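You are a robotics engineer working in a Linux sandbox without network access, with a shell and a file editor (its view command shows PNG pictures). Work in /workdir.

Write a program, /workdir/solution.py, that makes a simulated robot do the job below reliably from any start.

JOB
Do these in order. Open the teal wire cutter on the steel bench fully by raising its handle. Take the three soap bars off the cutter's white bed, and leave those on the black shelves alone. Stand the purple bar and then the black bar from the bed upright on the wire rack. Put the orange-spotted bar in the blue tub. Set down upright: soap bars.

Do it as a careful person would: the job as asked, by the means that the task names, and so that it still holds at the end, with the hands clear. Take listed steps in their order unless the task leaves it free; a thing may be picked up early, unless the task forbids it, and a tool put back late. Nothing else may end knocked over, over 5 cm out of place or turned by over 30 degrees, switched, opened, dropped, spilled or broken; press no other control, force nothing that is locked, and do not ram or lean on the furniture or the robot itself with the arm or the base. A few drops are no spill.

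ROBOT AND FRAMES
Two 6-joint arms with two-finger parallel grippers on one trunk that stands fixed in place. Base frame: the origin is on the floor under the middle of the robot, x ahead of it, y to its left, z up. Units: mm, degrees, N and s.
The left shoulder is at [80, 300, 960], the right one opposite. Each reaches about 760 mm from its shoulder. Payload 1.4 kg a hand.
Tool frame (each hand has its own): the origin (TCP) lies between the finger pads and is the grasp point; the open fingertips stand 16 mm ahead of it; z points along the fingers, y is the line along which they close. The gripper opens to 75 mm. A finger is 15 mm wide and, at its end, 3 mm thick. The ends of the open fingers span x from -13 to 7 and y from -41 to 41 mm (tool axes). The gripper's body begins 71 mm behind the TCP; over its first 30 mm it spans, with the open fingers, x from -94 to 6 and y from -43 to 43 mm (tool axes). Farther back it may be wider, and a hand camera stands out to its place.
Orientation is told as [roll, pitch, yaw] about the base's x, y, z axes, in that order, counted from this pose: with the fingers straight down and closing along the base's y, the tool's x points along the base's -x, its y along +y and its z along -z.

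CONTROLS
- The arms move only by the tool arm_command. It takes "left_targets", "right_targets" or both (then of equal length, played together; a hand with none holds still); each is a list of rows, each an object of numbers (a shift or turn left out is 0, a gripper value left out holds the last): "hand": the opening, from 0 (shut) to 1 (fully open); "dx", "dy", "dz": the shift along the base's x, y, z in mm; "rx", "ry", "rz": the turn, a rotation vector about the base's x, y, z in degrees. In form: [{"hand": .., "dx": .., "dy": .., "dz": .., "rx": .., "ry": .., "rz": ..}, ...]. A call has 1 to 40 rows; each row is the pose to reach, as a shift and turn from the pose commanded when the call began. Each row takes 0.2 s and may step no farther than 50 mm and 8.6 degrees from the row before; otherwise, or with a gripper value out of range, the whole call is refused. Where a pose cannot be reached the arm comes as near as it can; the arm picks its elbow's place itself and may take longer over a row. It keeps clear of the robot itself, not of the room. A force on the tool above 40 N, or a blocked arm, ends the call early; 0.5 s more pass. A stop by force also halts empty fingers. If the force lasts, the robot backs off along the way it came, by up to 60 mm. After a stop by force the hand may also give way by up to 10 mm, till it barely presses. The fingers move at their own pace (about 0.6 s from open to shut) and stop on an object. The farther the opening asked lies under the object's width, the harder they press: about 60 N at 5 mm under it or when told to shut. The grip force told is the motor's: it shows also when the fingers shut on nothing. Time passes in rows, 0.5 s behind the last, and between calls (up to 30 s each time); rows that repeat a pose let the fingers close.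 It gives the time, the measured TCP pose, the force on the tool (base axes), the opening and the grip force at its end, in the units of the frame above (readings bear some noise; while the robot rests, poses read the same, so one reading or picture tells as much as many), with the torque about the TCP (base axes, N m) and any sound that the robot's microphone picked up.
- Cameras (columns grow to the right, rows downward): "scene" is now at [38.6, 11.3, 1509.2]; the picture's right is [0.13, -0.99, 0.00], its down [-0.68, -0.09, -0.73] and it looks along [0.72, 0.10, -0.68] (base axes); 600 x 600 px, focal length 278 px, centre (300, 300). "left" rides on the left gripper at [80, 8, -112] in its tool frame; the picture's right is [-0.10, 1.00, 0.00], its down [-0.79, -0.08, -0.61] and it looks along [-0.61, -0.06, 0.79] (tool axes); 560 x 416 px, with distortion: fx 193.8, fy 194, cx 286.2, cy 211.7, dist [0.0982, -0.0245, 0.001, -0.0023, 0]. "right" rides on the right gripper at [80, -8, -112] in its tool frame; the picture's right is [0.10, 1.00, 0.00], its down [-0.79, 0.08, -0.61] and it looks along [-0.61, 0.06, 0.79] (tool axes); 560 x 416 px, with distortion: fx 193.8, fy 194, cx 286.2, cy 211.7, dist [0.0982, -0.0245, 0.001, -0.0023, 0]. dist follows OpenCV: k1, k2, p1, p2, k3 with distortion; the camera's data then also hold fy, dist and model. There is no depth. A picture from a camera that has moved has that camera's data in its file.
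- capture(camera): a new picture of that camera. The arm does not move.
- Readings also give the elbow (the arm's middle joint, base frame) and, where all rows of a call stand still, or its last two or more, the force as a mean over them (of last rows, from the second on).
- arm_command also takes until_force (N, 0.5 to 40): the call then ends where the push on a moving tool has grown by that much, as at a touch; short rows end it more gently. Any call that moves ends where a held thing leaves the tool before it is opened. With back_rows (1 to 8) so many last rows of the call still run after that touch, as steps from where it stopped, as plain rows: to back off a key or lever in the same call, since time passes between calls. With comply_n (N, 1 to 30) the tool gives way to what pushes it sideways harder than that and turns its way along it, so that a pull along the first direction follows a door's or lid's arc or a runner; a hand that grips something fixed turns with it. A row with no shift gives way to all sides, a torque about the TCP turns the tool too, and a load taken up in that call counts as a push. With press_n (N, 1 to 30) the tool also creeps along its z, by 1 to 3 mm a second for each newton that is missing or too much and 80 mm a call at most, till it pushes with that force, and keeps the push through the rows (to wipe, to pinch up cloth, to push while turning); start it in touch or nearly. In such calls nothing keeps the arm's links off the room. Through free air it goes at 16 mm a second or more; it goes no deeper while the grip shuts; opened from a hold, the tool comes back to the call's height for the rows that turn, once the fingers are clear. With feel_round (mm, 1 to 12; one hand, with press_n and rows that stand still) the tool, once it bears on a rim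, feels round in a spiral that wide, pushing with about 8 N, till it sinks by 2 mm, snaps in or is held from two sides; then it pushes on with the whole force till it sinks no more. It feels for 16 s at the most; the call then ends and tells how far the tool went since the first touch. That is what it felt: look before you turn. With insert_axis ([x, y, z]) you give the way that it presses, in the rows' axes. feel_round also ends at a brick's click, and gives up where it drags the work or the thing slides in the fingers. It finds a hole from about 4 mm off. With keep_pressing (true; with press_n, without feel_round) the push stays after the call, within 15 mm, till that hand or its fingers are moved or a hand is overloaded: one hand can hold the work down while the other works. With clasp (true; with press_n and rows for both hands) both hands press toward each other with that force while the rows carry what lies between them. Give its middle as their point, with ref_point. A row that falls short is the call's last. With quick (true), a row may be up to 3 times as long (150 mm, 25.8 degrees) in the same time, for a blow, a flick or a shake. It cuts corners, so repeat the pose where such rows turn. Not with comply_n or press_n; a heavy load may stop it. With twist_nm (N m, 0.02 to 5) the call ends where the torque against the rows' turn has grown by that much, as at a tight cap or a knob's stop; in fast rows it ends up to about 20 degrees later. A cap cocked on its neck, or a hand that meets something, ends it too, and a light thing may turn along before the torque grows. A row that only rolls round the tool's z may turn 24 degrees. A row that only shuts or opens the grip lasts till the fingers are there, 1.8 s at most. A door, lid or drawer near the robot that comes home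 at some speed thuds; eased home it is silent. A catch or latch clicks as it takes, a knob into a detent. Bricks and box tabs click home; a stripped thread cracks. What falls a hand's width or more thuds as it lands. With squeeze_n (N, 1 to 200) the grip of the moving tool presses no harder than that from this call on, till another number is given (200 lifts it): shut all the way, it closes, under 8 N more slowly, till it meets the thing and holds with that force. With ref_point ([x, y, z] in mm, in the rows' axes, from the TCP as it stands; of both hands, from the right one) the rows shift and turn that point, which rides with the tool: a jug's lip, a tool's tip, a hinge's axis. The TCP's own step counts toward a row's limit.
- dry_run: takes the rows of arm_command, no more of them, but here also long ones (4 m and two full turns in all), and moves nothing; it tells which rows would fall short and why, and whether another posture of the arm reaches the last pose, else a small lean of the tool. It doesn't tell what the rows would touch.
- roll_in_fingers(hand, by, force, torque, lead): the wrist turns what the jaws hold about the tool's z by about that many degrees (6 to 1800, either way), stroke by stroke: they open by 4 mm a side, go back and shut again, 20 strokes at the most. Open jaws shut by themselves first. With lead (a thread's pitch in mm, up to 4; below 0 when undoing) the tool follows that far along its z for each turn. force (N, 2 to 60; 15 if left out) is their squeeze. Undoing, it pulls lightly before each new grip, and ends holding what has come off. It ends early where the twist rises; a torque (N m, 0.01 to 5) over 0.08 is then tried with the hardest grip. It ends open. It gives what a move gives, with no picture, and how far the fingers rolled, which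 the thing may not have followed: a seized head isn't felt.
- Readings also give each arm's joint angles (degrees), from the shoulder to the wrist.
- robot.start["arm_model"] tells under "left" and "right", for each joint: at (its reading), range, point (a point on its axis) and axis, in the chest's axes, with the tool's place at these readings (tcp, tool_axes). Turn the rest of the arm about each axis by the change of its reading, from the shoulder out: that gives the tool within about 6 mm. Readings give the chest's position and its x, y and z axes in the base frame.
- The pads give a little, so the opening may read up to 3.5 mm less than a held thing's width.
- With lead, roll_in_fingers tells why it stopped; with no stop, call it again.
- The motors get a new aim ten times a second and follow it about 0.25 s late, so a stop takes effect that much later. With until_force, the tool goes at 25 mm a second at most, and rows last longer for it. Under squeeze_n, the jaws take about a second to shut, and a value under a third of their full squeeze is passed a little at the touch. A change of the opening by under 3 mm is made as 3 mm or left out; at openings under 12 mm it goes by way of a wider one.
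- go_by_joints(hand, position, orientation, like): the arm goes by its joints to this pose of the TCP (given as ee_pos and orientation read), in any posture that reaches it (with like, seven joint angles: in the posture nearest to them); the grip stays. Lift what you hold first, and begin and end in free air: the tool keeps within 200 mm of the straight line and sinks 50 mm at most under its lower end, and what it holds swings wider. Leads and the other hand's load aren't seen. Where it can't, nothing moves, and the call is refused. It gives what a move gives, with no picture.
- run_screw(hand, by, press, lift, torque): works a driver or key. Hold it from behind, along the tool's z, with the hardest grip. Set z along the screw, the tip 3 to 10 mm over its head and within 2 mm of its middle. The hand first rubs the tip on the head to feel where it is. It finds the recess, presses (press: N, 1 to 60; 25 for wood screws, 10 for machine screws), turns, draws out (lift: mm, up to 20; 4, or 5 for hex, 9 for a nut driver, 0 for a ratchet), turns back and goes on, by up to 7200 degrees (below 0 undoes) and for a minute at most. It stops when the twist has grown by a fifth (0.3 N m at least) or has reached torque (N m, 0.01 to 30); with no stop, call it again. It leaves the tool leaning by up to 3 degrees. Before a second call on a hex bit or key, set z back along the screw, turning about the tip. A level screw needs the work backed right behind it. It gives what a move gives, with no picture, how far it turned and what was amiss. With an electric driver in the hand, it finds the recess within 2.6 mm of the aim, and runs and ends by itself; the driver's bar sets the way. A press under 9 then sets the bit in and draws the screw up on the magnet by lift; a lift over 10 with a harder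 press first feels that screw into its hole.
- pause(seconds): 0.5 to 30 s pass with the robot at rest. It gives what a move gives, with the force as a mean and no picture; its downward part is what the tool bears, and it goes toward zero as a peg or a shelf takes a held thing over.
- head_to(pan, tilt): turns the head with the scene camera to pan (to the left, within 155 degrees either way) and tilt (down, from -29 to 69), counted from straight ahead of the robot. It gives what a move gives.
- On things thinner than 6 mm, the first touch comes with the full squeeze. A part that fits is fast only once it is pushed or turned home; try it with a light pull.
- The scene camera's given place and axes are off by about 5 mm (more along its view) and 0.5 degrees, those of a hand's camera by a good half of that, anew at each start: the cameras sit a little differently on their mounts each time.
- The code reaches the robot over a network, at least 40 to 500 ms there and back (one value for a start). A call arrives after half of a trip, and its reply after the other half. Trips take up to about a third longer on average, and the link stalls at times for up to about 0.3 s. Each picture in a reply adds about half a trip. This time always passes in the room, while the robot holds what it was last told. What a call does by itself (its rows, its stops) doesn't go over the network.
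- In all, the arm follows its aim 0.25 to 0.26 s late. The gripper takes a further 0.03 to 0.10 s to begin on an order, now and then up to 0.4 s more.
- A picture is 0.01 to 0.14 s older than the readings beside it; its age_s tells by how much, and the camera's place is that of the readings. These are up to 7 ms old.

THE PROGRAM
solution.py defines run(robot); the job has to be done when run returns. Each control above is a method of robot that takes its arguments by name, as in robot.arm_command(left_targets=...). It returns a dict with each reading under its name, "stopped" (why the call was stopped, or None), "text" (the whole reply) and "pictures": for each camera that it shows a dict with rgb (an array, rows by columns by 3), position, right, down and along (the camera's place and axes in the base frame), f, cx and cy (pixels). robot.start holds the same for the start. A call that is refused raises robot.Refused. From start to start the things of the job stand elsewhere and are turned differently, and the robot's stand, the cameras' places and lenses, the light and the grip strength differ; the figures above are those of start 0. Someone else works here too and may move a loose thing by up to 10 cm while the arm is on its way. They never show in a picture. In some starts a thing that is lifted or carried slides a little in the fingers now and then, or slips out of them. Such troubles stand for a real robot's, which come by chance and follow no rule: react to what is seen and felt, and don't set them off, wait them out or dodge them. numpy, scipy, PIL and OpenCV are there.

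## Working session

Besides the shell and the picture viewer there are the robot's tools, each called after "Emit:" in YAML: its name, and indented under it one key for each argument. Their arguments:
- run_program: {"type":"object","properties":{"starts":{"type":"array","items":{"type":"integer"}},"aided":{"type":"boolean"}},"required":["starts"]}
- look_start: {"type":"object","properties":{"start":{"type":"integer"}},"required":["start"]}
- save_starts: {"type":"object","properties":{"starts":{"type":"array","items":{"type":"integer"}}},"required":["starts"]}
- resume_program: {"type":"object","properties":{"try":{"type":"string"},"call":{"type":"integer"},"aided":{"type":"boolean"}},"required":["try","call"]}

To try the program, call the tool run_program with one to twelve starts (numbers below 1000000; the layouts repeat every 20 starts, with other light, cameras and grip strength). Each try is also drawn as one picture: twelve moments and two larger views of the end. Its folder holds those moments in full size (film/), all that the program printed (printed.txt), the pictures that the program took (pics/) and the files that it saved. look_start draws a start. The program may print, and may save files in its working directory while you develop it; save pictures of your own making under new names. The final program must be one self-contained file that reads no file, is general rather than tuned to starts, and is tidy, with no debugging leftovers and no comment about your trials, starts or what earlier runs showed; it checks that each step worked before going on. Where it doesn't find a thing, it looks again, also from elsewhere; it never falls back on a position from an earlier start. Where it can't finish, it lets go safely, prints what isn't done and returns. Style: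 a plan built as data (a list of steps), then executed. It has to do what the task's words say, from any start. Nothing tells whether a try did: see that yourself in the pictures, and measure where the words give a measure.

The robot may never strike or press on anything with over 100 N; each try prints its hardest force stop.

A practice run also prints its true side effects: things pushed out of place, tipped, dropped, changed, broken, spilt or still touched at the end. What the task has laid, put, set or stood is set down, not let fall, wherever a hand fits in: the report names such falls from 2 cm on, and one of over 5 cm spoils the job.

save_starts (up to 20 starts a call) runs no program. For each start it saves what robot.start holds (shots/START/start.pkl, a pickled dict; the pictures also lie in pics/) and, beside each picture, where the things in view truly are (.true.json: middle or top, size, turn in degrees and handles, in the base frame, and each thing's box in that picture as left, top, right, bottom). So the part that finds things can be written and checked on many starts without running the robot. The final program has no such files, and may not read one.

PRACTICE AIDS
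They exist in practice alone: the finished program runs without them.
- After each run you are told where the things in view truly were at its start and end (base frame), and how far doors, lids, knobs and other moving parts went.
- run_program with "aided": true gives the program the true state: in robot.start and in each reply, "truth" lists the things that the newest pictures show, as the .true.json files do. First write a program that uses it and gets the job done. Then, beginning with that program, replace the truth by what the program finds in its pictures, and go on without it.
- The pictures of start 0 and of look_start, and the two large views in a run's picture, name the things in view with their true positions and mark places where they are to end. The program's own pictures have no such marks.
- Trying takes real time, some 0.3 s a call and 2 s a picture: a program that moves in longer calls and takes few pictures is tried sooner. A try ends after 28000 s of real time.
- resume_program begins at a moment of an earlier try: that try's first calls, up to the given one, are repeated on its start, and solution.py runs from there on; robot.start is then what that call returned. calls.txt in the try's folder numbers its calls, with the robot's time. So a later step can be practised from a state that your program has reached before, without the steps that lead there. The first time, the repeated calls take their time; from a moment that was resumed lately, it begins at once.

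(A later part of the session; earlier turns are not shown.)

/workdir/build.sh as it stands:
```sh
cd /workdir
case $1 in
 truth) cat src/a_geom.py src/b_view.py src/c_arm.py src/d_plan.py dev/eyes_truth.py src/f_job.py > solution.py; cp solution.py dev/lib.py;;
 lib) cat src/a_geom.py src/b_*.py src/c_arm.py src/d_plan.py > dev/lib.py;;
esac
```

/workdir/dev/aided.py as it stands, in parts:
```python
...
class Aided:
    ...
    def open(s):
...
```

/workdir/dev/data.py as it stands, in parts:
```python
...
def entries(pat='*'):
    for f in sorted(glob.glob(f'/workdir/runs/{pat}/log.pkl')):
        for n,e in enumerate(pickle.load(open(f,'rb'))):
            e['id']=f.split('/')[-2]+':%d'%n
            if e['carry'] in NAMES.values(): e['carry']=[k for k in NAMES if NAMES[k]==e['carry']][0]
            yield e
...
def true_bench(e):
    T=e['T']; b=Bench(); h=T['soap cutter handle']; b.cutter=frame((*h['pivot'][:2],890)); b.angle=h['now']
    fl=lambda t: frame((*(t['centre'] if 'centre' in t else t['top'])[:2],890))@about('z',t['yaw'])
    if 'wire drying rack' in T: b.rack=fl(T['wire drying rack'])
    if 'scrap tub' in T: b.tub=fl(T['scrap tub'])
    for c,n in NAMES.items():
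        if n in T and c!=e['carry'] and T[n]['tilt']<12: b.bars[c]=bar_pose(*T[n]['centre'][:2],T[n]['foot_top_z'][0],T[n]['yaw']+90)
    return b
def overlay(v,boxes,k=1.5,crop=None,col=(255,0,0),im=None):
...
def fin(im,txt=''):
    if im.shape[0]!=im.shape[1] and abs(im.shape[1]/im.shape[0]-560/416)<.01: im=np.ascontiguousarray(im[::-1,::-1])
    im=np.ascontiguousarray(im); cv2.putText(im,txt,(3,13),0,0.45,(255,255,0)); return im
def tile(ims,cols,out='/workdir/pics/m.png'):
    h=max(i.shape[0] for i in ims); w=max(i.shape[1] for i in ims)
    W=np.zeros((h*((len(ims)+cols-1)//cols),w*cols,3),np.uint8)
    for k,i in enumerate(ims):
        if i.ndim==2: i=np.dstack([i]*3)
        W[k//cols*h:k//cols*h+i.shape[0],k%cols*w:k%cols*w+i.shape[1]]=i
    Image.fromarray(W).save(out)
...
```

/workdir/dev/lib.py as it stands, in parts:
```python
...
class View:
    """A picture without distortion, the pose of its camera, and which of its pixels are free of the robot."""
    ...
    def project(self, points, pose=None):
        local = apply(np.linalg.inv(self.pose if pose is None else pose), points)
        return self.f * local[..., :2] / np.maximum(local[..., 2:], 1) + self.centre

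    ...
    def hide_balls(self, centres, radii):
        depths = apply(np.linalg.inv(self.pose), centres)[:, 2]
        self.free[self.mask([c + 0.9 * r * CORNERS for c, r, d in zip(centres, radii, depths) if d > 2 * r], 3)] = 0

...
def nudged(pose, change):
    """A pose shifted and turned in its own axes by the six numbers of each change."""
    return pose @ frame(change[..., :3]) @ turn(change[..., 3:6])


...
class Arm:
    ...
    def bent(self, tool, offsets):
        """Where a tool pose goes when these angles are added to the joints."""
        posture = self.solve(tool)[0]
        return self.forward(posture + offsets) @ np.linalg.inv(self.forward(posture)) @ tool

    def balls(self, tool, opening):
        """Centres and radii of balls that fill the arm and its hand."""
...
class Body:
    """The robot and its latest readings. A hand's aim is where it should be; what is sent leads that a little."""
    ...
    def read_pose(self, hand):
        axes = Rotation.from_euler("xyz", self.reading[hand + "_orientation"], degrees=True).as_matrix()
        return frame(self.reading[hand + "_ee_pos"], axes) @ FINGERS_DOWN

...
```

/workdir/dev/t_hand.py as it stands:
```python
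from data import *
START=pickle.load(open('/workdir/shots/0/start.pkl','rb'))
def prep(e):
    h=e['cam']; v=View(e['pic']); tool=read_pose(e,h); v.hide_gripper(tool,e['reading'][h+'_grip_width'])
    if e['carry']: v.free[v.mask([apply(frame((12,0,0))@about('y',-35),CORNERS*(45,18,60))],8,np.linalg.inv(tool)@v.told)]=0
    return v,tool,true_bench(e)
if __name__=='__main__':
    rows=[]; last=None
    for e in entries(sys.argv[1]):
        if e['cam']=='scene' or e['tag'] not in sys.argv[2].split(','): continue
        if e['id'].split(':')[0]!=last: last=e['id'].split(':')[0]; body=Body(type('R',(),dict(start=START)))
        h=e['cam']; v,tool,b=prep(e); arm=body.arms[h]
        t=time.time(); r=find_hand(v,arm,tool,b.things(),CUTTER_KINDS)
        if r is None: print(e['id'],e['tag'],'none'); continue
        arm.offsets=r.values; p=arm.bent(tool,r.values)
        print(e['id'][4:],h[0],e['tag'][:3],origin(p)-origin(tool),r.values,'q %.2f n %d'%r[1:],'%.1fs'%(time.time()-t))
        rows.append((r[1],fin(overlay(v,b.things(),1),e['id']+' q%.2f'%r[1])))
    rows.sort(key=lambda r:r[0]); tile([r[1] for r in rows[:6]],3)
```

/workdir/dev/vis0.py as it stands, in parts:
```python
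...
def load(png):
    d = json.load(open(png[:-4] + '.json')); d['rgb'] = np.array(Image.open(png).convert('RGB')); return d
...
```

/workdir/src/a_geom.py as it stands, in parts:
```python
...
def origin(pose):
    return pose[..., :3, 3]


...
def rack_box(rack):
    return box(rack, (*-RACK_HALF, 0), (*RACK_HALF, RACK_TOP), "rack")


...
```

```bash
cd /workdir; ls runs | tr '\n' ' '; ls runs/010_start22 runs/010_start22/film; cat dev/t_scene.py dev/t_bars.py dev/w2.py dev/w5.py; cat runs/010_start22/printed.txt | head -40
```

```text
002_start3 003_start9 004_start9 005_start0 006_start1 006_start6 006_start7 007_start20 007_start23 007_start27 008_start23 008_start40 009_start22 009_start23 009_start26 010_start22 010_start23 010_start24 010_start26 runs/010_start22:
calls.txt
film
film.png
log.pkl
pics
printed.txt
solution.py

runs/010_start22/film:
00_0s.png
01_12s.png
02_32s.png
03_49s.png
04_65s.png
05_80s.png
06_92s.png
07_109s.png
08_124s.png
09_145s.png
10_163s.png
11_173s.png
from w2 import *
S=scene_set(); what=sys.argv[1]; ims=[]; R=[]; last=None
wrap=lambda a,p:(a+p/2)%p-p/2
for id,v,b in S:
    key=(id.split(':')[0],round(b.angle),*[tuple(origin(p).round()) for p in b.bars.values()])
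    if key==last or (what in NAMES and (b.angle<70 or 'shot' in id)): continue
    last=key; t=time.time()
    if what=='tub' and b.tub is not None:
        r=find_tub(v,b)
        if r is None: print(id,'none'); continue
        d=[*(origin(r.pose)-origin(b.tub))[:2],wrap(heading(r.pose)-heading(b.tub),90),100*r.worth]; R.append(d)
        if norm(np.array(d[:3]))>5: print(id,np.array(d)); ims.append((v,tub_boxes(r.pose),r.pose,id))
    if what=='rack' and b.rack is not None:
        r=find_rack(v,b); d=[*apply(np.linalg.inv(b.rack),origin(r.pose))[:2],wrap(heading(r.pose)-heading(b.rack),180),100*r.worth]; R.append(d)
        if norm(np.array(d[:3]))>7 or d[3]<15: print(id,np.array(d)); ims.append((v,[rack_box(r.pose)],b.rack,id))
    if what in b.bars:
        T=b.bars[what]; f=find_bar(v,b,what,origin(T),250); r=f[0]
        d=[*(origin(r.pose)-origin(T))[:2],wrap(heading(r.pose)-heading(T),180),*[100*x.worth for x in f]]; R.append(d)
        if norm(np.array(d[:2]))>8 or abs(d[2])>20 or d[3]<max(d[4:])*.97 or d[3]<30: print(id,b.site(T).name,np.array(d).round()); ims.append((v,[Box(r.pose,BAR_HALF,what)],T,id))
R=np.array(R); print(len(R),'median',np.median(R,0),'mad',np.median(np.abs(R-np.median(R,0)),0)*1.5,'min',R.min(0),'%.1fs'%(time.time()-t))
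out=[]
for v,bx,p,id in ims[:12]:
    im=overlay(v,bx,3); c=(v.project(origin(p)[None])[0]*3).astype(int); im=cv2.copyMakeBorder(im,300,300,300,300,0)[c[1]+180:c[1]+420,c[0]+140:c[0]+460]; out.append(fin(im,id))
if out: tile(out,4,'/workdir/pics/%s.png'%what)
from w2 import *
S=scene_set(); last=None; R={}; wrap=lambda a,p:(a+p/2)%p-p/2; seen=set()
for id,v,b in S:
    if b.angle<70 or 'shot' in id: continue
    for c,T in b.bars.items():
        key=(id.split(':')[0],c,*(origin(T)/3).round())
        if key in seen: continue
        seen.add(key); f=find_bar(v,b,c,origin(T),200); r=f[0]; m=BarMatcher(v,c,b.things(c),origin(T))
        w=climb(lambda d,fi:m(moved(T,d),fi),np.zeros(4),(2,2,.01,2),4,150)[1]
        d=[*(origin(r.pose)-origin(T))[:2],wrap(heading(r.pose)-heading(T),180),100*w,100*r.worth,*[100*x.worth/r.worth for x in f[1:]]]
        R.setdefault(c+(' bed' if b.site(T).name=='bed' else ' off'),[]).append(d)
        if len(sys.argv)>1 and norm(np.array(d[:2]))>10: print(id,c,np.array(d))
print(os.environ.get('P'))
for k,x in sorted(R.items()):
    x=np.array(x); ok=norm(x[:,:2])<14; print(k.ljust(11),'%d/%d'%(ok.sum(),len(x)),'mean',x[ok,:3].mean(0),'sd',x[ok,:3].std(0),'true min %d'%x[:,3].min(),'ratio min %.2f'%(x[:,3]/x[:,4]).min(),'lying max',x[:,5:].max(0).round())
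from data import *
from layouts import layout
import os
def scene_set():
    """(id, view, bench, told) with the camera fitted to the true cutter"""
    f='/workdir/dev/scenes.pkl'; S=pickle.load(open(f,'rb')) if os.path.exists(f) else {}
    E=[e for e in entries('0*') if e['cam']=='scene' and e['tag']=='parked']
    for s in range(20):
        T={}
        for t in layout(s):
            if 'centre' in t or t['name'] not in T: T[t['name']]=t
        E.append(dict(id='shot%d:0'%s,pic=shot(s),T=T,carry=None))
    out=[]
    for e in E:
        v=View(e['pic']); b=true_bench(e); run=e['id'].split(':')[0]
        if run not in S:
            boxes=b.things(); S[run]=align(v,lambda x:(nudged(v.told,x),boxes),CUTTER_KINDS,np.zeros(6),CAMERA_DOUBT,10).values
        v.pose=nudged(v.told,S[run]); out.append((e['id'],v,b))
    pickle.dump(S,open(f,'wb')); return out
if __name__=='__main__':
    S=scene_set(); print(len(S))
    H={k:[] for k in('purple','orange','black','tub','teal','white','none')}
    for id,v,b in S:
        boxes=[x for x in b.things() if x.kind in LOOKS]
        px=grid(np.arange(60,540,1),np.arange(200,420,1)); P=v.on_plane(px,900); L=apply(np.linalg.inv(b.cutter),P)
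        px=px[(L[:,0]>-335)&(L[:,0]<60)&(L[:,1]>-520)&(L[:,1]<450)]
        k=np.array([x.kind for x in boxes]+['none'])[cast([x._replace(half=x.half) for x in boxes],origin(v.pose),v.rays(px))[0]]
        F=sample(np.dstack([v.red,v.blue,v.light]),px); w=np.median(F[k=='white'],0); n=np.median(F[k=='none'],0)
        if id.endswith(':0') and 'shot' in id: print(id,'white',(w*100).round(),'bench',(n*100).round(),*[(np.median(F[k==c],0)*100).round() for c in('purple','orange','black')])
        for c in H: H[c].append(F[k==c]-[0,0,w[2]])
    ims=[]
    for c in H:
        F=np.concatenate(H[c]); h=np.histogram2d(-F[:,1],F[:,0],200,[[-.8,.8],[-.8,.8]])[0]; im=(np.log1p(h)/np.log1p(h.max())*255).astype(np.uint8); im[100]=im[:,100]=90; im[::25,::25]=255
        ims.append(fin(np.dstack([cv2.resize(im,None,fx=2,fy=2)]*3),c))
    tile(ims,4)
from t_hand import *
ims=[]
for e in entries('0*'):
    if e['tag']!='tub': continue
    v,tool,b=prep(e); arm=Body(type('R',(),dict(start=START))).arms[e['cam']]
    r=find_hand(v,arm,tool,b.things(),CUTTER_KINDS+('tub',)); print(e['id'],r)
    c=np.clip(v.project(origin(b.tub)[None])[0].astype(int),100,(460,316))
    im=overlay(v,b.things(),2)[2*c[1]-200:2*c[1]+200,2*c[0]-200:2*c[0]+200]
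    m=cv2.resize((255*np.clip(.8+(v.red-v.blue)*1.2,0,1)).astype(np.uint8)[c[1]-100:c[1]+100,c[0]-100:c[0]+100],None,fx=2,fy=2)
    ims+=[fin(im,e['id']),m]
tile(ims[2:10],4)
    hat [1. 0. 3.] w49.9 a50.0 | hpinch [1. 0. 3.] w20.7 a50.0 | hend [0. 0. 0.] w16.6 a79.1
angle 86.0
purple bar: from the bed to the rack with the right hand
    li 10,-3,6 t1 f81 l-6 | li 3,-2,6 t0 f89 l-2 | pr 10,-8,-0 t1 f76 l0 | ne 10,-9,0 t0 f39 l1 | do 9,-9,-0 t0 f22 l2
   off purple [ -6. -10.   0.] 0
black bar: from the bed to the rack with the right hand
    li 16,-3,6 t1 f82 l1 | li 10,-1,8 t1 f81 l-4 | pr 9,-9,-0 t1 f76 l0 | ne 9,-9,0 t1 f38 l-0 | do 9,-11,0 t1 f22 l3
   off black [ -4. -11.   0.] 0
[[-29.0, 30.0, 6.0], [21.0, 24.0, 6.0], [-26.0, -18.0, 6.0], [3.0, -30.0, 6.0]]
orange bar: from the bed to the tub with the left hand
    li 19,3,10 t1 f85 l1 | li 13,-1,12 t1 f85 l-3 | pr 17,2,12 t2 f108 l-0 | ne 16,1,12 t2 f18 l2 | do 16,-0,12 t2 f4 l7
   off orange [-4.  1.  0.] 0
```

View /workdir/start0/pics/000_scene.png

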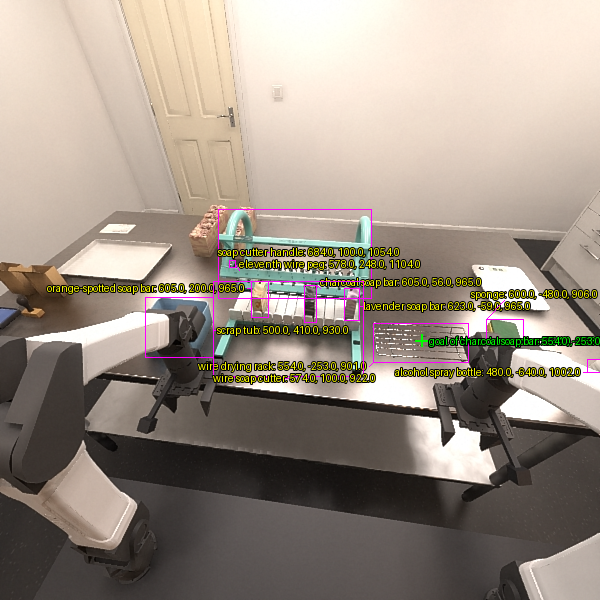

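View /workdir/runs/010_start22/film.png

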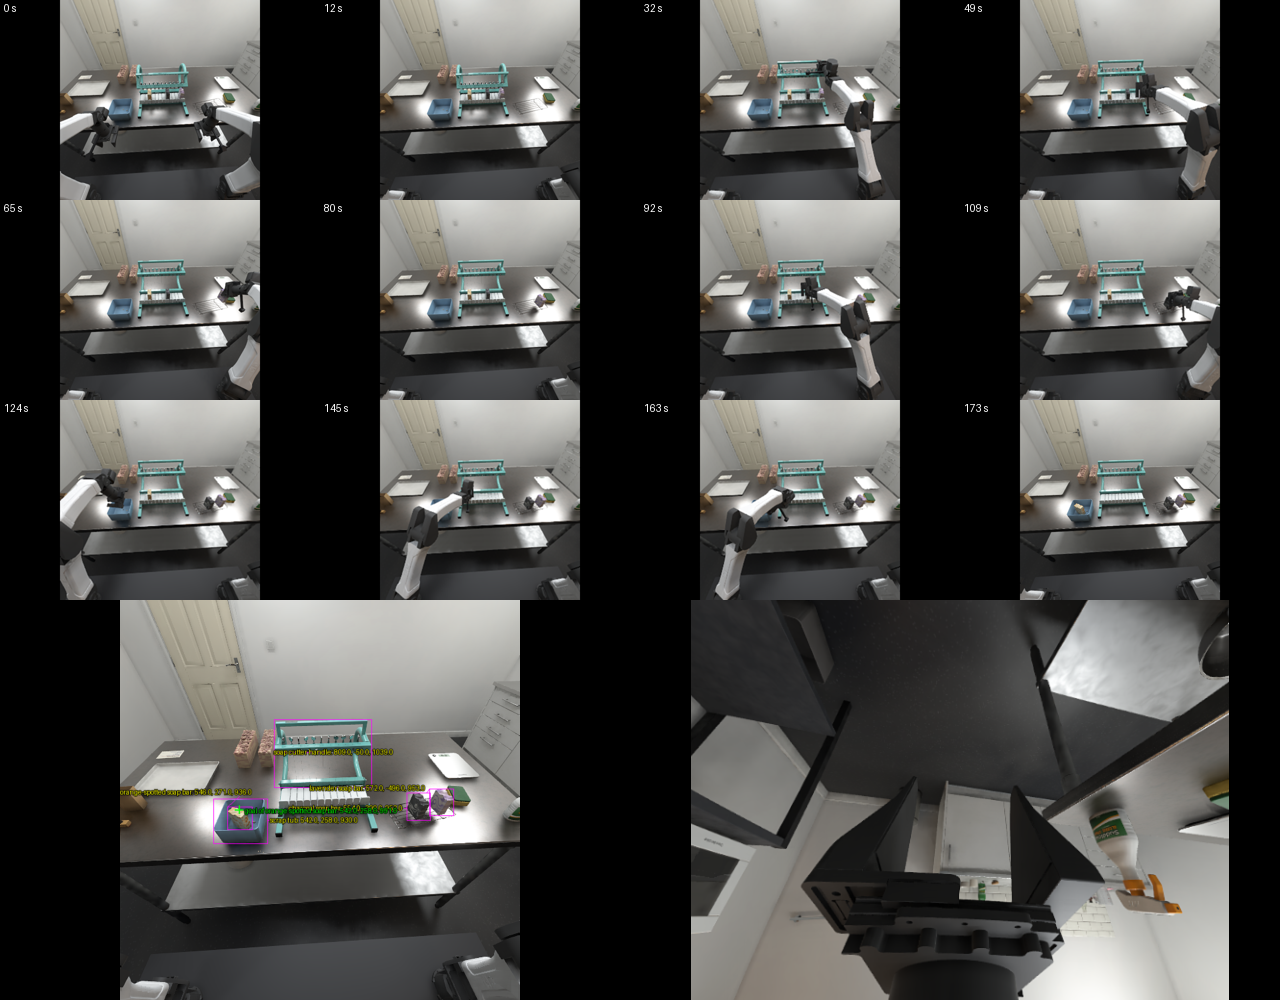

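```bash
cd /workdir; cat dev/t_hand.py dev/t_bar.py dev/t_held.py dev/layouts.py dev/plan_all.py; cat runs/010_start23/printed.txt; head -c 1500 runs/010_start23/calls.txt
```

```text
from data import *
START=pickle.load(open('/workdir/shots/0/start.pkl','rb'))
def prep(e):
    h=e['cam']; v=View(e['pic']); tool=read_pose(e,h); v.hide_gripper(tool,e['reading'][h+'_grip_width'])
    if e['carry']: v.free[v.mask([apply(frame((12,0,0))@about('y',-35),CORNERS*(45,18,60))],8,np.linalg.inv(tool)@v.told)]=0
    return v,tool,true_bench(e)
if __name__=='__main__':
    rows=[]; last=None
    for e in entries(sys.argv[1]):
        if e['cam']=='scene' or e['tag'] not in sys.argv[2].split(','): continue
        if e['id'].split(':')[0]!=last: last=e['id'].split(':')[0]; body=Body(type('R',(),dict(start=START)))
        h=e['cam']; v,tool,b=prep(e); arm=body.arms[h]
        t=time.time(); r=find_hand(v,arm,tool,b.things(),CUTTER_KINDS)
        if r is None: print(e['id'],e['tag'],'none'); continue
        arm.offsets=r.values; p=arm.bent(tool,r.values)
        print(e['id'][4:],h[0],e['tag'][:3],origin(p)-origin(tool),r.values,'q %.2f n %d'%r[1:],'%.1fs'%(time.time()-t))
        rows.append((r[1],fin(overlay(v,b.things(),1),e['id']+' q%.2f'%r[1])))
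    rows.sort(key=lambda r:r[0]); tile([r[1] for r in rows[:6]],3)
from t_hand import *
wrap=lambda a,p:(a+p/2)%p-p/2
rng=np.random.default_rng(0); R=[];N=[];rows=[]; last=None
for e in entries(sys.argv[1]):
    if e['cam']=='scene' or e['tag']!='pre': continue
    h=e['cam']; v,tool,b=prep(e)
    if e['id'].split(':')[0]!=last: last=e['id'].split(':')[0]; body=Body(type('R',(),dict(start=START)))
    arm=body.arms[h]; c=min(b.bars,key=lambda c:norm(origin(b.bars[c])-apply(tool,(0,0,60)))); T=b.bars[c]
    r=find_hand(v,arm,tool,b.things(),CUTTER_KINDS); arm.offsets=r.values
    g=moved(T,rng.normal(size=4)*(5,7,0,3)); s=BarMatcher(v,c,b.things(c),origin(g)).trace(g,np.array((7,9,2.5,3)))
    d=[*apply(np.linalg.inv(T),origin(s.pose)),wrap(heading(s.pose)-heading(T),180),100*s.worth]; R.append(d)
    rows.append((-norm(np.array(d[:4])*(.5,1,.5,.5)),fin(overlay(v,[Box(s.pose,BAR_HALF,c)],1),e['id']+str(np.array(d)))))
    for k in range(2):
        a=rng.uniform(0,6.3); g=moved(T,np.array([15*np.cos(a),rng.choice([-1,1])*rng.uniform(45,70),0,0])); s=BarMatcher(v,c,b.things(c),origin(g)).trace(g,np.array((7,9,2.5,3)))
        if s and norm(origin(s.pose)-origin(T))>15: N.append(s.worth)
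R=np.array(R); print(len(R),'med',np.median(R,0),'std',R.std(0),'min',R.min(0),'max',R.max(0)); print('true',np.sort(R[:,4])[:12]); print('absent',np.sort(N)[::-1][:12]*100)
rows.sort(key=lambda r:r[0]); tile([r[1] for r in rows[:6]],3)
from t_hand import *
R=[];rows=[]; 
for e in entries(sys.argv[1]):
    if e['cam']=='scene' or e['tag'] not in('preplace','lift'): continue
    h=e['cam']; c=e['carry']; v=View(e['pic']); tool=read_pose(e,h); v.hide_gripper(tool,e['reading'][h+'_grip_width'])
    if e['tag']=='lift' and e['id'].split(':')[1]!=str(globals().get('n',0)+1):
        n=int(e['id'].split(':')[1]); k=np.argmin([norm(turn_between(e['aim'][h],e['bars'][c]@g))+abs(norm(origin(g))-13) for g in GRASPS]); held=np.linalg.inv(GRASPS[k])
    s=trace_held_bar(v,tool,c,held); d=[*(origin(s.pose)-origin(held)),*turn_between(held,s.pose),100*s.worth]; R.append(d)
    if 'start2' in e['id'] and '010' in e['id'] and len(R)<25: print(e['id'],e['tag'],c,np.array(d))
    rows.append((s.worth,fin(overlay(v,[Box(tool@s.pose,BAR_HALF,c)],1),e['id']+str(np.array(d)))))
R=np.array(R); print(len(R),'med',np.median(R,0),'std',R.std(0),'min',R.min(0),'max',R.max(0))
rows.sort(key=lambda r:r[0]); tile([r[1] for r in rows[:3]],3,'/workdir/pics/n.png')
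import json,pickle,numpy as np
def layout(s):
    T=json.load(open(f'/workdir/shots/{s}/pics/000_scene.true.json'))
    T=T if isinstance(T,list) else T.get('things',T)
    for c in ('left','right'):
        try: T=json.load(open(f'/workdir/shots/{s}/pics/000_{c}.true.json'))['things']+T
        except FileNotFoundError: pass
    return T
def start(s): return pickle.load(open(f'/workdir/shots/{s}/start.pkl','rb'))
import sys,time; sys.path.insert(0,'dev')
from lib import *
from layouts import *
NAMES = {"purple": "lavender soap bar", "black": "charcoal soap bar", "orange": "orange-spotted soap bar"}
def bench_of(s):
    T=layout(s); d={t['name']:t for t in T if 'centre' in t}; p=d['soap cutter handle']['pivot']
    b=Bench(); b.cutter=frame((p[0],p[1],890)); b.angle=50
    b.tub=b.cutter@frame((-200,310,0)); r=d.get('wire drying rack',dict(centre=[p[0]-170,p[1]-370],yaw=60)); b.rack=frame((*r['centre'][:2],890))@about('z',r['yaw'])
    for c,n in NAMES.items(): b.bars[c]=bar_pose(*d[n]['centre'][:2],923,d[n]['yaw']+90) if n in d else b.cutter@bar_pose(-95,dict(purple=-156,black=-44,orange=100)[c],33,0)
    b.crumbs=[(-30,-29,4),(18,-26,4),(30,3,4)]
    return b
class R: start=start(0)
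body=Body(R)
if __name__=='__main__':
  for s in map(int,sys.argv[1:]):
    b=bench_of(s); t0=time.time()
    g=plan_handle(body.arms,b,(2,-5),50,6); out=f'{s} {origin(b.cutter)[:2]} r{heading(b.rack):.0f} H {g.hand[0]} {[int(x) for x in g[1:]]} |'
    if g.end<80: b.angle=g.end; g=plan_handle(body.arms,b,(-24,),11,1.5); out+=f' N {g.hand[0]} {[int(x) for x in g[1:]]} |'
    b.angle=86
    for c,pl,more in (('purple','rack','black'),('black','rack',0),('orange','tub',0)):
        for k in range(3):
            M=plan_moves(body.arms,b,c,pl,more)
            if not M: out+=f' {c} NONE'; break
            m=M[0]; G=GRASPS[m.grasp]; site=b.site(b.bars[c]); tool=b.bars[c]@G; arm=body.arms[m.hand]
            r1=arm.route(arm.rest(),site.entry(tool),b.obstacles()); r2=arm.route(site.exit(tool)[-1],m.site.exit(m.spot@G)[-1],b.obstacles(c),28,np.linalg.inv(G))
            ref={'rack':b.rack,'tub':b.tub,'bench':b.cutter}[m.site.name]; loc=np.linalg.inv(ref)@m.spot
            b.bars[c]=m.spot
            r3=arm.route(m.site.entry(m.spot@G),arm.rest(),b.obstacles(),52)
            out+=f" {c[0]}:{m.price:.0f}{m.hand[0]} t{math.degrees(math.acos(-G[2,2])):.0f} {m.site.name[0]}({loc[0,3]:.0f},{loc[1,3]:.0f},{heading(loc):.0f})"+''.join('!%d'%i for i,r in enumerate((r1,r2,r3)) if r is None)
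            if m.site.name==pl: break
    print(out,f'{time.time()-t0:.0f}s')
    hat [ 0. -0.  1.] w50.0 a50.0 | hpinch [ 0. -0. -2.] w20.5 a50.0 | hend [ 1. -0. -2.] w18.8 a68.4
    hend [  4.  -2. -16.] w11.5 a75.6
angle 86.0
purple bar: from the bed to the rack with the right hand
    lo 72,1,35 t0 f33 l0
stand the purple bar on the rack: the purple bar slipped from the fingers
purple bar: from the bed to the rack with the right hand
    lo 71,2,33 t0 f33 l0
stand the purple bar on the rack: the purple bar slipped from the fingers
purple bar: from the bed to the rack with the right hand
    li 14,2,8 t0 f85 l3 | li 10,1,9 t1 f82 l-3 | pr 11,-4,11 t1 f68 l0 | ne 11,-3,11 t0 f29 l-2 | do 10,-3,11 t2 f22 l8
   off purple [-0. -4.  0.] 0
black bar: from the bed to the rack with the right hand
    li 13,4,10 t0 f78 l-4 | li 9,2,10 t0 f86 l1 | pr 15,1,9 t1 f67 l1 | ne 16,1,10 t1 f32 l4 | do 15,1,8 t2 f22 l12
[[3.0, -30.0, 6.0], [-26.0, -18.0, 6.0], [21.0, 24.0, 6.0], [-29.0, 30.0, 6.0]]
orange bar: from the bed to the tub with the right hand
   MOVED scrap tub [600.0, 110.0, 930.0] [562.0, 93.0, 930.0] 98.0 0 after 57
    li 19,1,9 t1 f82 l-1 | li 17,2,11 t1 f82 l-3 | pr 20,3,12 t1 f114 l2 | ne 20,4,11 t1 f17 l4 | do 18,5,11 t2 f4 l9
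   off orange [-39.  -7.   0.] 0
1 1.9 s arm_command
2 6.1 s arm_command
3 8.1 s arm_command
4 12.4 s arm_command
5 12.7 s capture
6 14.9 s arm_command
7 20.2 s arm_command
8 20.5 s capture
9 23.1 s arm_command
10 23.4 s capture
11 26.1 s arm_command
12 26.4 s capture
13 28.2 s arm_command
14 28.5 s capture
15 31.5 s arm_command
16 31.8 s capture
17 33.4 s arm_command
18 35.4 s arm_command
19 35.7 s capture
20 41.5 s arm_command
21 42.9 s arm_command
22 43.2 s capture
23 45.2 s arm_command
24 50.6 s arm_command
25 50.9 s capture
26 53.1 s arm_command
27 53.4 s capture
28 56.4 s arm_command
29 56.8 s capture
30 58.9 s arm_command
31 59.2 s capture
32 65.1 s arm_command
33 66.8 s arm_command
34 67.1 s capture
35 73.4 s arm_command
36 73.7 s capture
37 76.5 s arm_command
38 76.8 s capture
39 79.4 s arm_command
40 79.7 s capture
41 81.5 s arm_command
42 83.9 s arm_command
43 84.2 s capture
44 84.7 s capture
45 89.9 s arm_command
46 91.7 s arm_command
47 92.0 s capture
48 98.4 s arm_command
49 98.7 s capture
50 101.5 s arm_command
51 101.8 s capture
52 104.4 s arm_command
53 104.7 s capture
54 106.5 s arm_command
55 108.9 s arm_command
56 109.2 s capture
57 109.7 s capture
58 114.9 s arm_command
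59 116.5 s arm_command
60 116.8 s capture
61 123.1 s arm_command
62 123.4 s capture
63 126.1 s arm_command
64 126.4 s capture
65 129.0 s arm_command
66 129.3 s capture
67 131.0 s arm_command
68 133.0 s arm_command
69 133.3 s capture
70 136.3 s arm_command
71 136.6 s capture
72 140.2 s arm_command
73 140.5 s capture
74 141
```

```bash
cd /workdir; sh build.sh lib; cat > dev/w6.py <<'E'
from t_hand import *
ims=[]
for e in entries('0*'):
    if e['cam']=='scene' or e['tag']!='preplace': continue
    v,tool,b=prep(e); ims.append(fin(np.clip(v.rgb,0,255).astype(np.uint8),e['id']+' '+e['carry']))
print(len(ims)); tile(ims[::3][:12],3)
E
cd dev; OMP_NUM_THREADS=1 python3 w6.py; python3 - <<'E'
import sys; sys.path.insert(0,'/workdir/dev')
from data import *
from collections import Counter
print(Counter((e['id'][:3],e['cam']=='scene',e['tag']) for e in entries('0*')))
E
```

```text
29
Counter({('010', False, 'pre'): 28, ('010', False, 'lift'): 24, ('010', True, 'parked'): 23, ('007', True, 'parked'): 21, ('007', False, 'handle'): 20, ('009', False, 'handle'): 18, ('009', True, 'parked'): 17, ('010', False, 'after'): 17, ('007', False, 'pre'): 16, ('007', False, 'lift'): 16, ('010', False, 'at'): 14, ('010', False, 'down'): 13, ('006', True, 'parked'): 12, ('010', False, 'preplace'): 12, ('010', True, 'preplace'): 12, ('010', False, 'near'): 12, ('010', False, 'handle'): 10, ('009', False, 'after'): 9, ('007', False, 'at'): 8, ('007', False, 'preplace'): 8, ('007', False, 'down'): 8, ('007', False, 'after'): 8, ('005', False, 'grip'): 6, ('006', False, 'survey'): 6, ('006', False, 'pre'): 6, ('006', False, 'at'): 6, ('006', False, 'lifted'): 6, ('006', False, 'preplace'): 6, ('006', True, 'preplace'): 6, ('006', False, 'down'): 6, ('006', False, 'after'): 6, ('007', True, 'preplace'):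 6, ('009', False, 'hat'): 6, ('009', False, 'hpinch'): 6, ('005', True, 'parked'): 5, ('010', False, 'hend'): 5, ('005', True, 'handle'): 4, ('010', False, 'hat'): 4, ('010', False, 'hpinch'): 4, ('010', False, 'tub'): 4, ('005', False, 'pre'): 3, ('005', True, 'pre'): 3, ('005', False, 'at'): 3, ('005', False, 'lifted'): 3, ('005', False, 'preplace'): 3, ('005', True, 'preplace'): 3, ('005', False, 'near'): 3, ('005', False, 'down'): 3, ('005', False, 'released'): 3, ('005', False, 'after'): 3, ('006', False, 'handle_pre'): 3, ('006', True, 'handle'): 3, ('006', True, 'handle2'): 3, ('009', False, 'hend'): 3, ('005', False, 'survey'): 2, ('007', False, 'tub'): 2, ('010', False, 'lost'): 2, ('010', True, 'lost'): 2, ('005', False, 'handle_pre'): 1, ('005', False, 'handle_post'): 1})
```

View /workdir/pics/m.png

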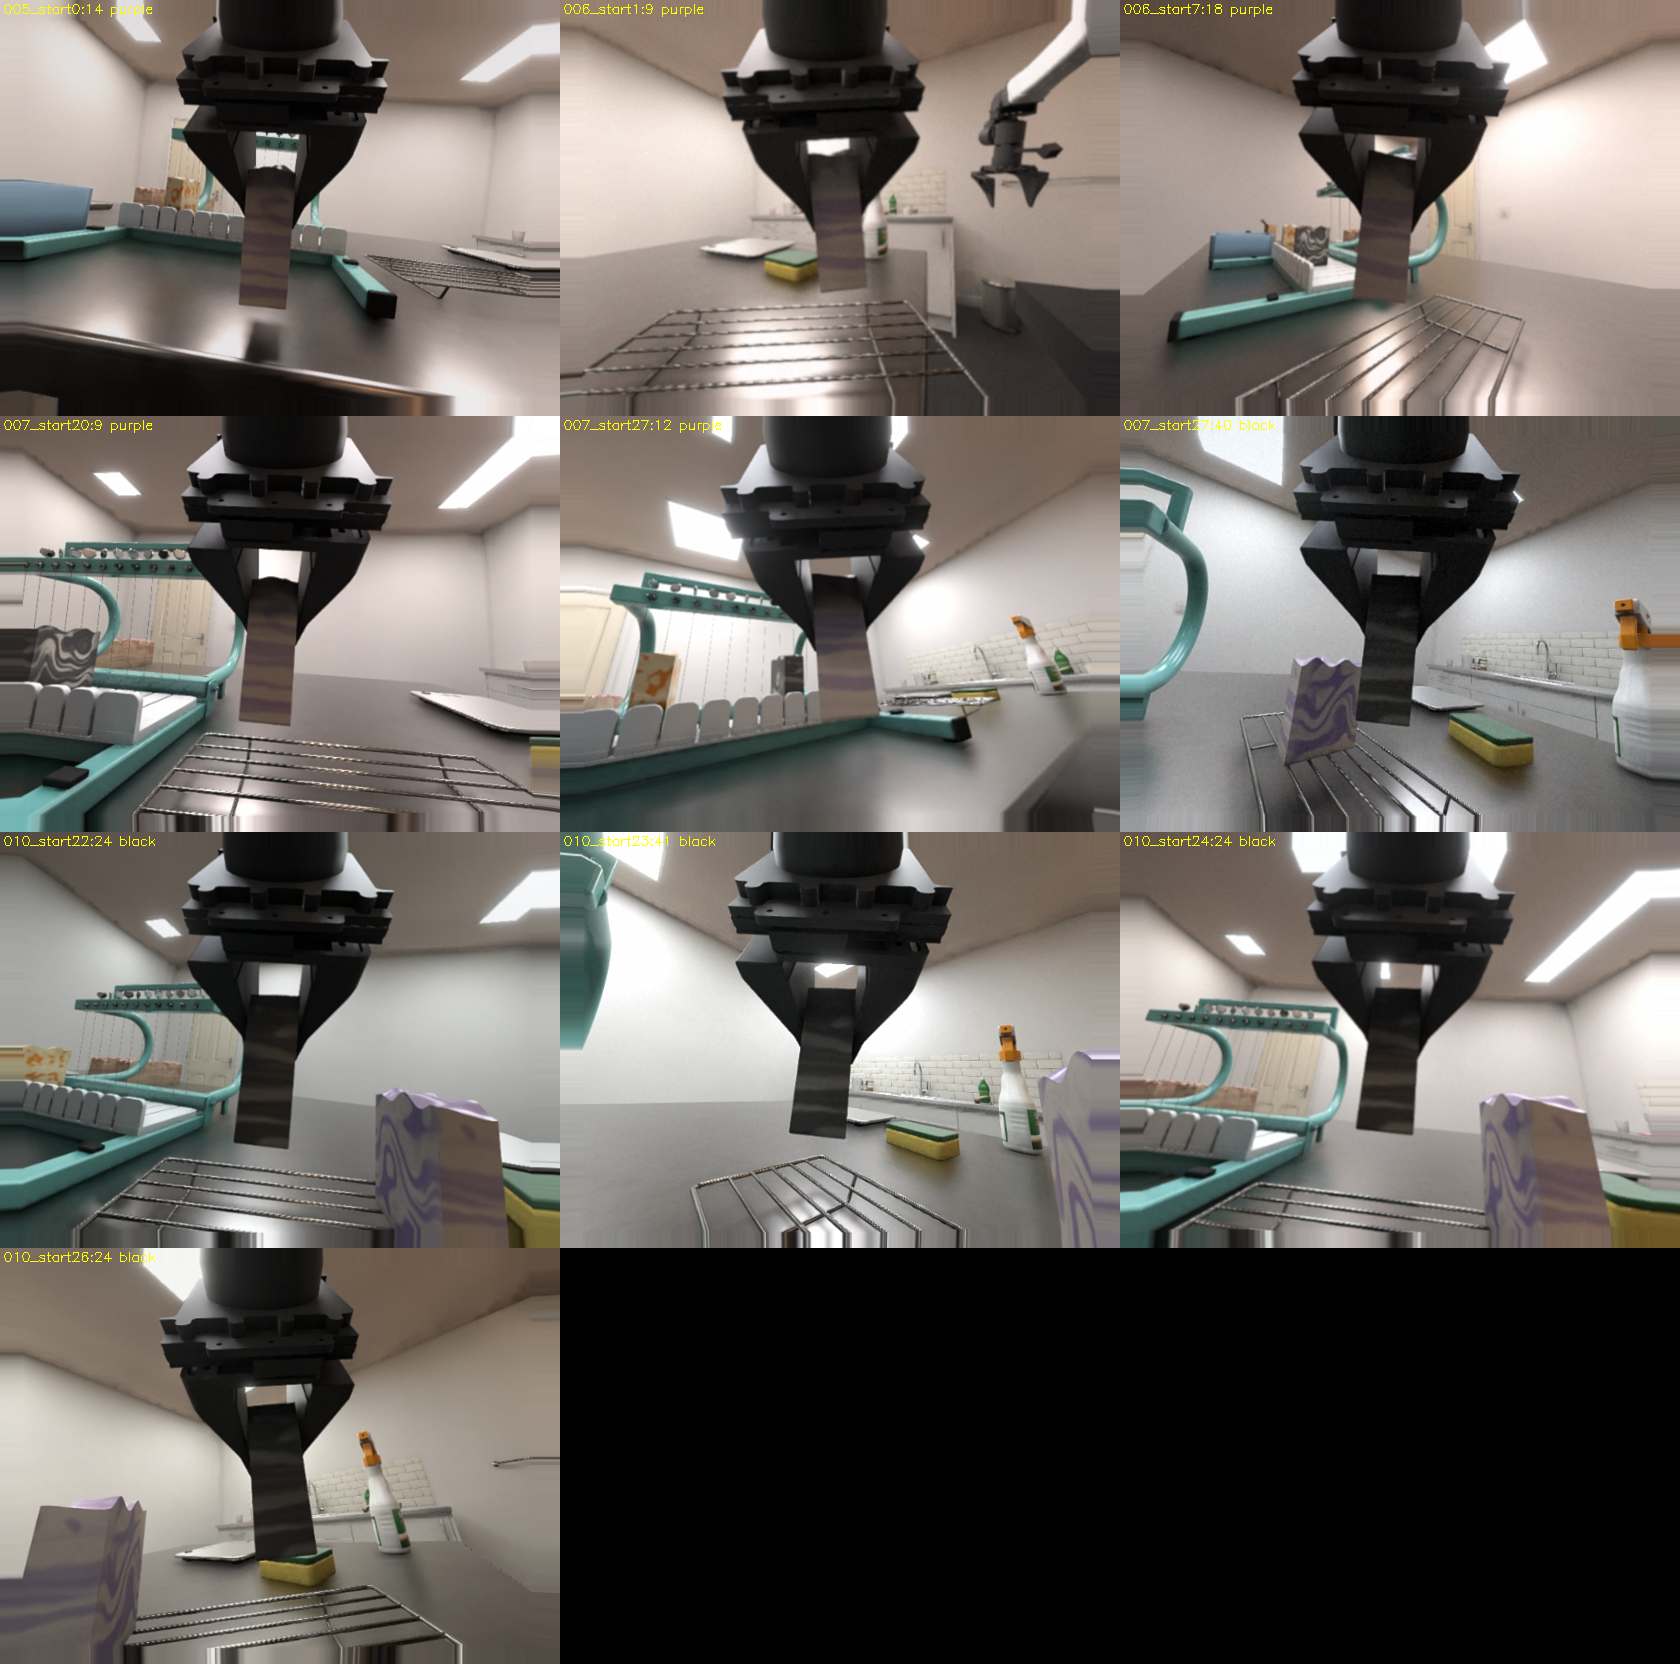

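```bash
cd /workdir; cat > dev/w6.py <<'E'
from t_hand import *
S=pickle.load(open('/workdir/dev/scenes.pkl','rb'))
body=Body(type('R',(),dict(start=START)))
ims=[]
for e in entries('0*'):
    if e['cam']!='scene' or e['tag']!='preplace' or 'offsets' not in e: continue
    v=View(e['pic']); v.pose=nudged(v.told,S[e['id'].split(':')[0]]); b=true_bench(e)
    for h,arm in body.arms.items(): v.hide_balls(*arm.balls(arm.bent(read_pose(e,h),e['offsets'][h]),e['reading'][h+'_grip_width']))
    v.rgb[...,0]=np.where(v.free>0,v.rgb[...,0],v.rgb[...,0]*.7+70)
    p=b.tub if e['carry']=='orange' else b.rack
    im=overlay(v,[rack_box(b.rack)],3,col=(0,255,0)); c=(v.project(origin(p)[None])[0]*3).astype(int); im=cv2.copyMakeBorder(im,300,300,300,300,0)[c[1]+130:c[1]+470,c[0]+100:c[0]+500]
    ims.append(fin(im,e['id']))
print(len(ims)); tile(ims[:12],4)
E
cd dev; OMP_NUM_THREADS=1 python3 w6.py
```

```text
12
```

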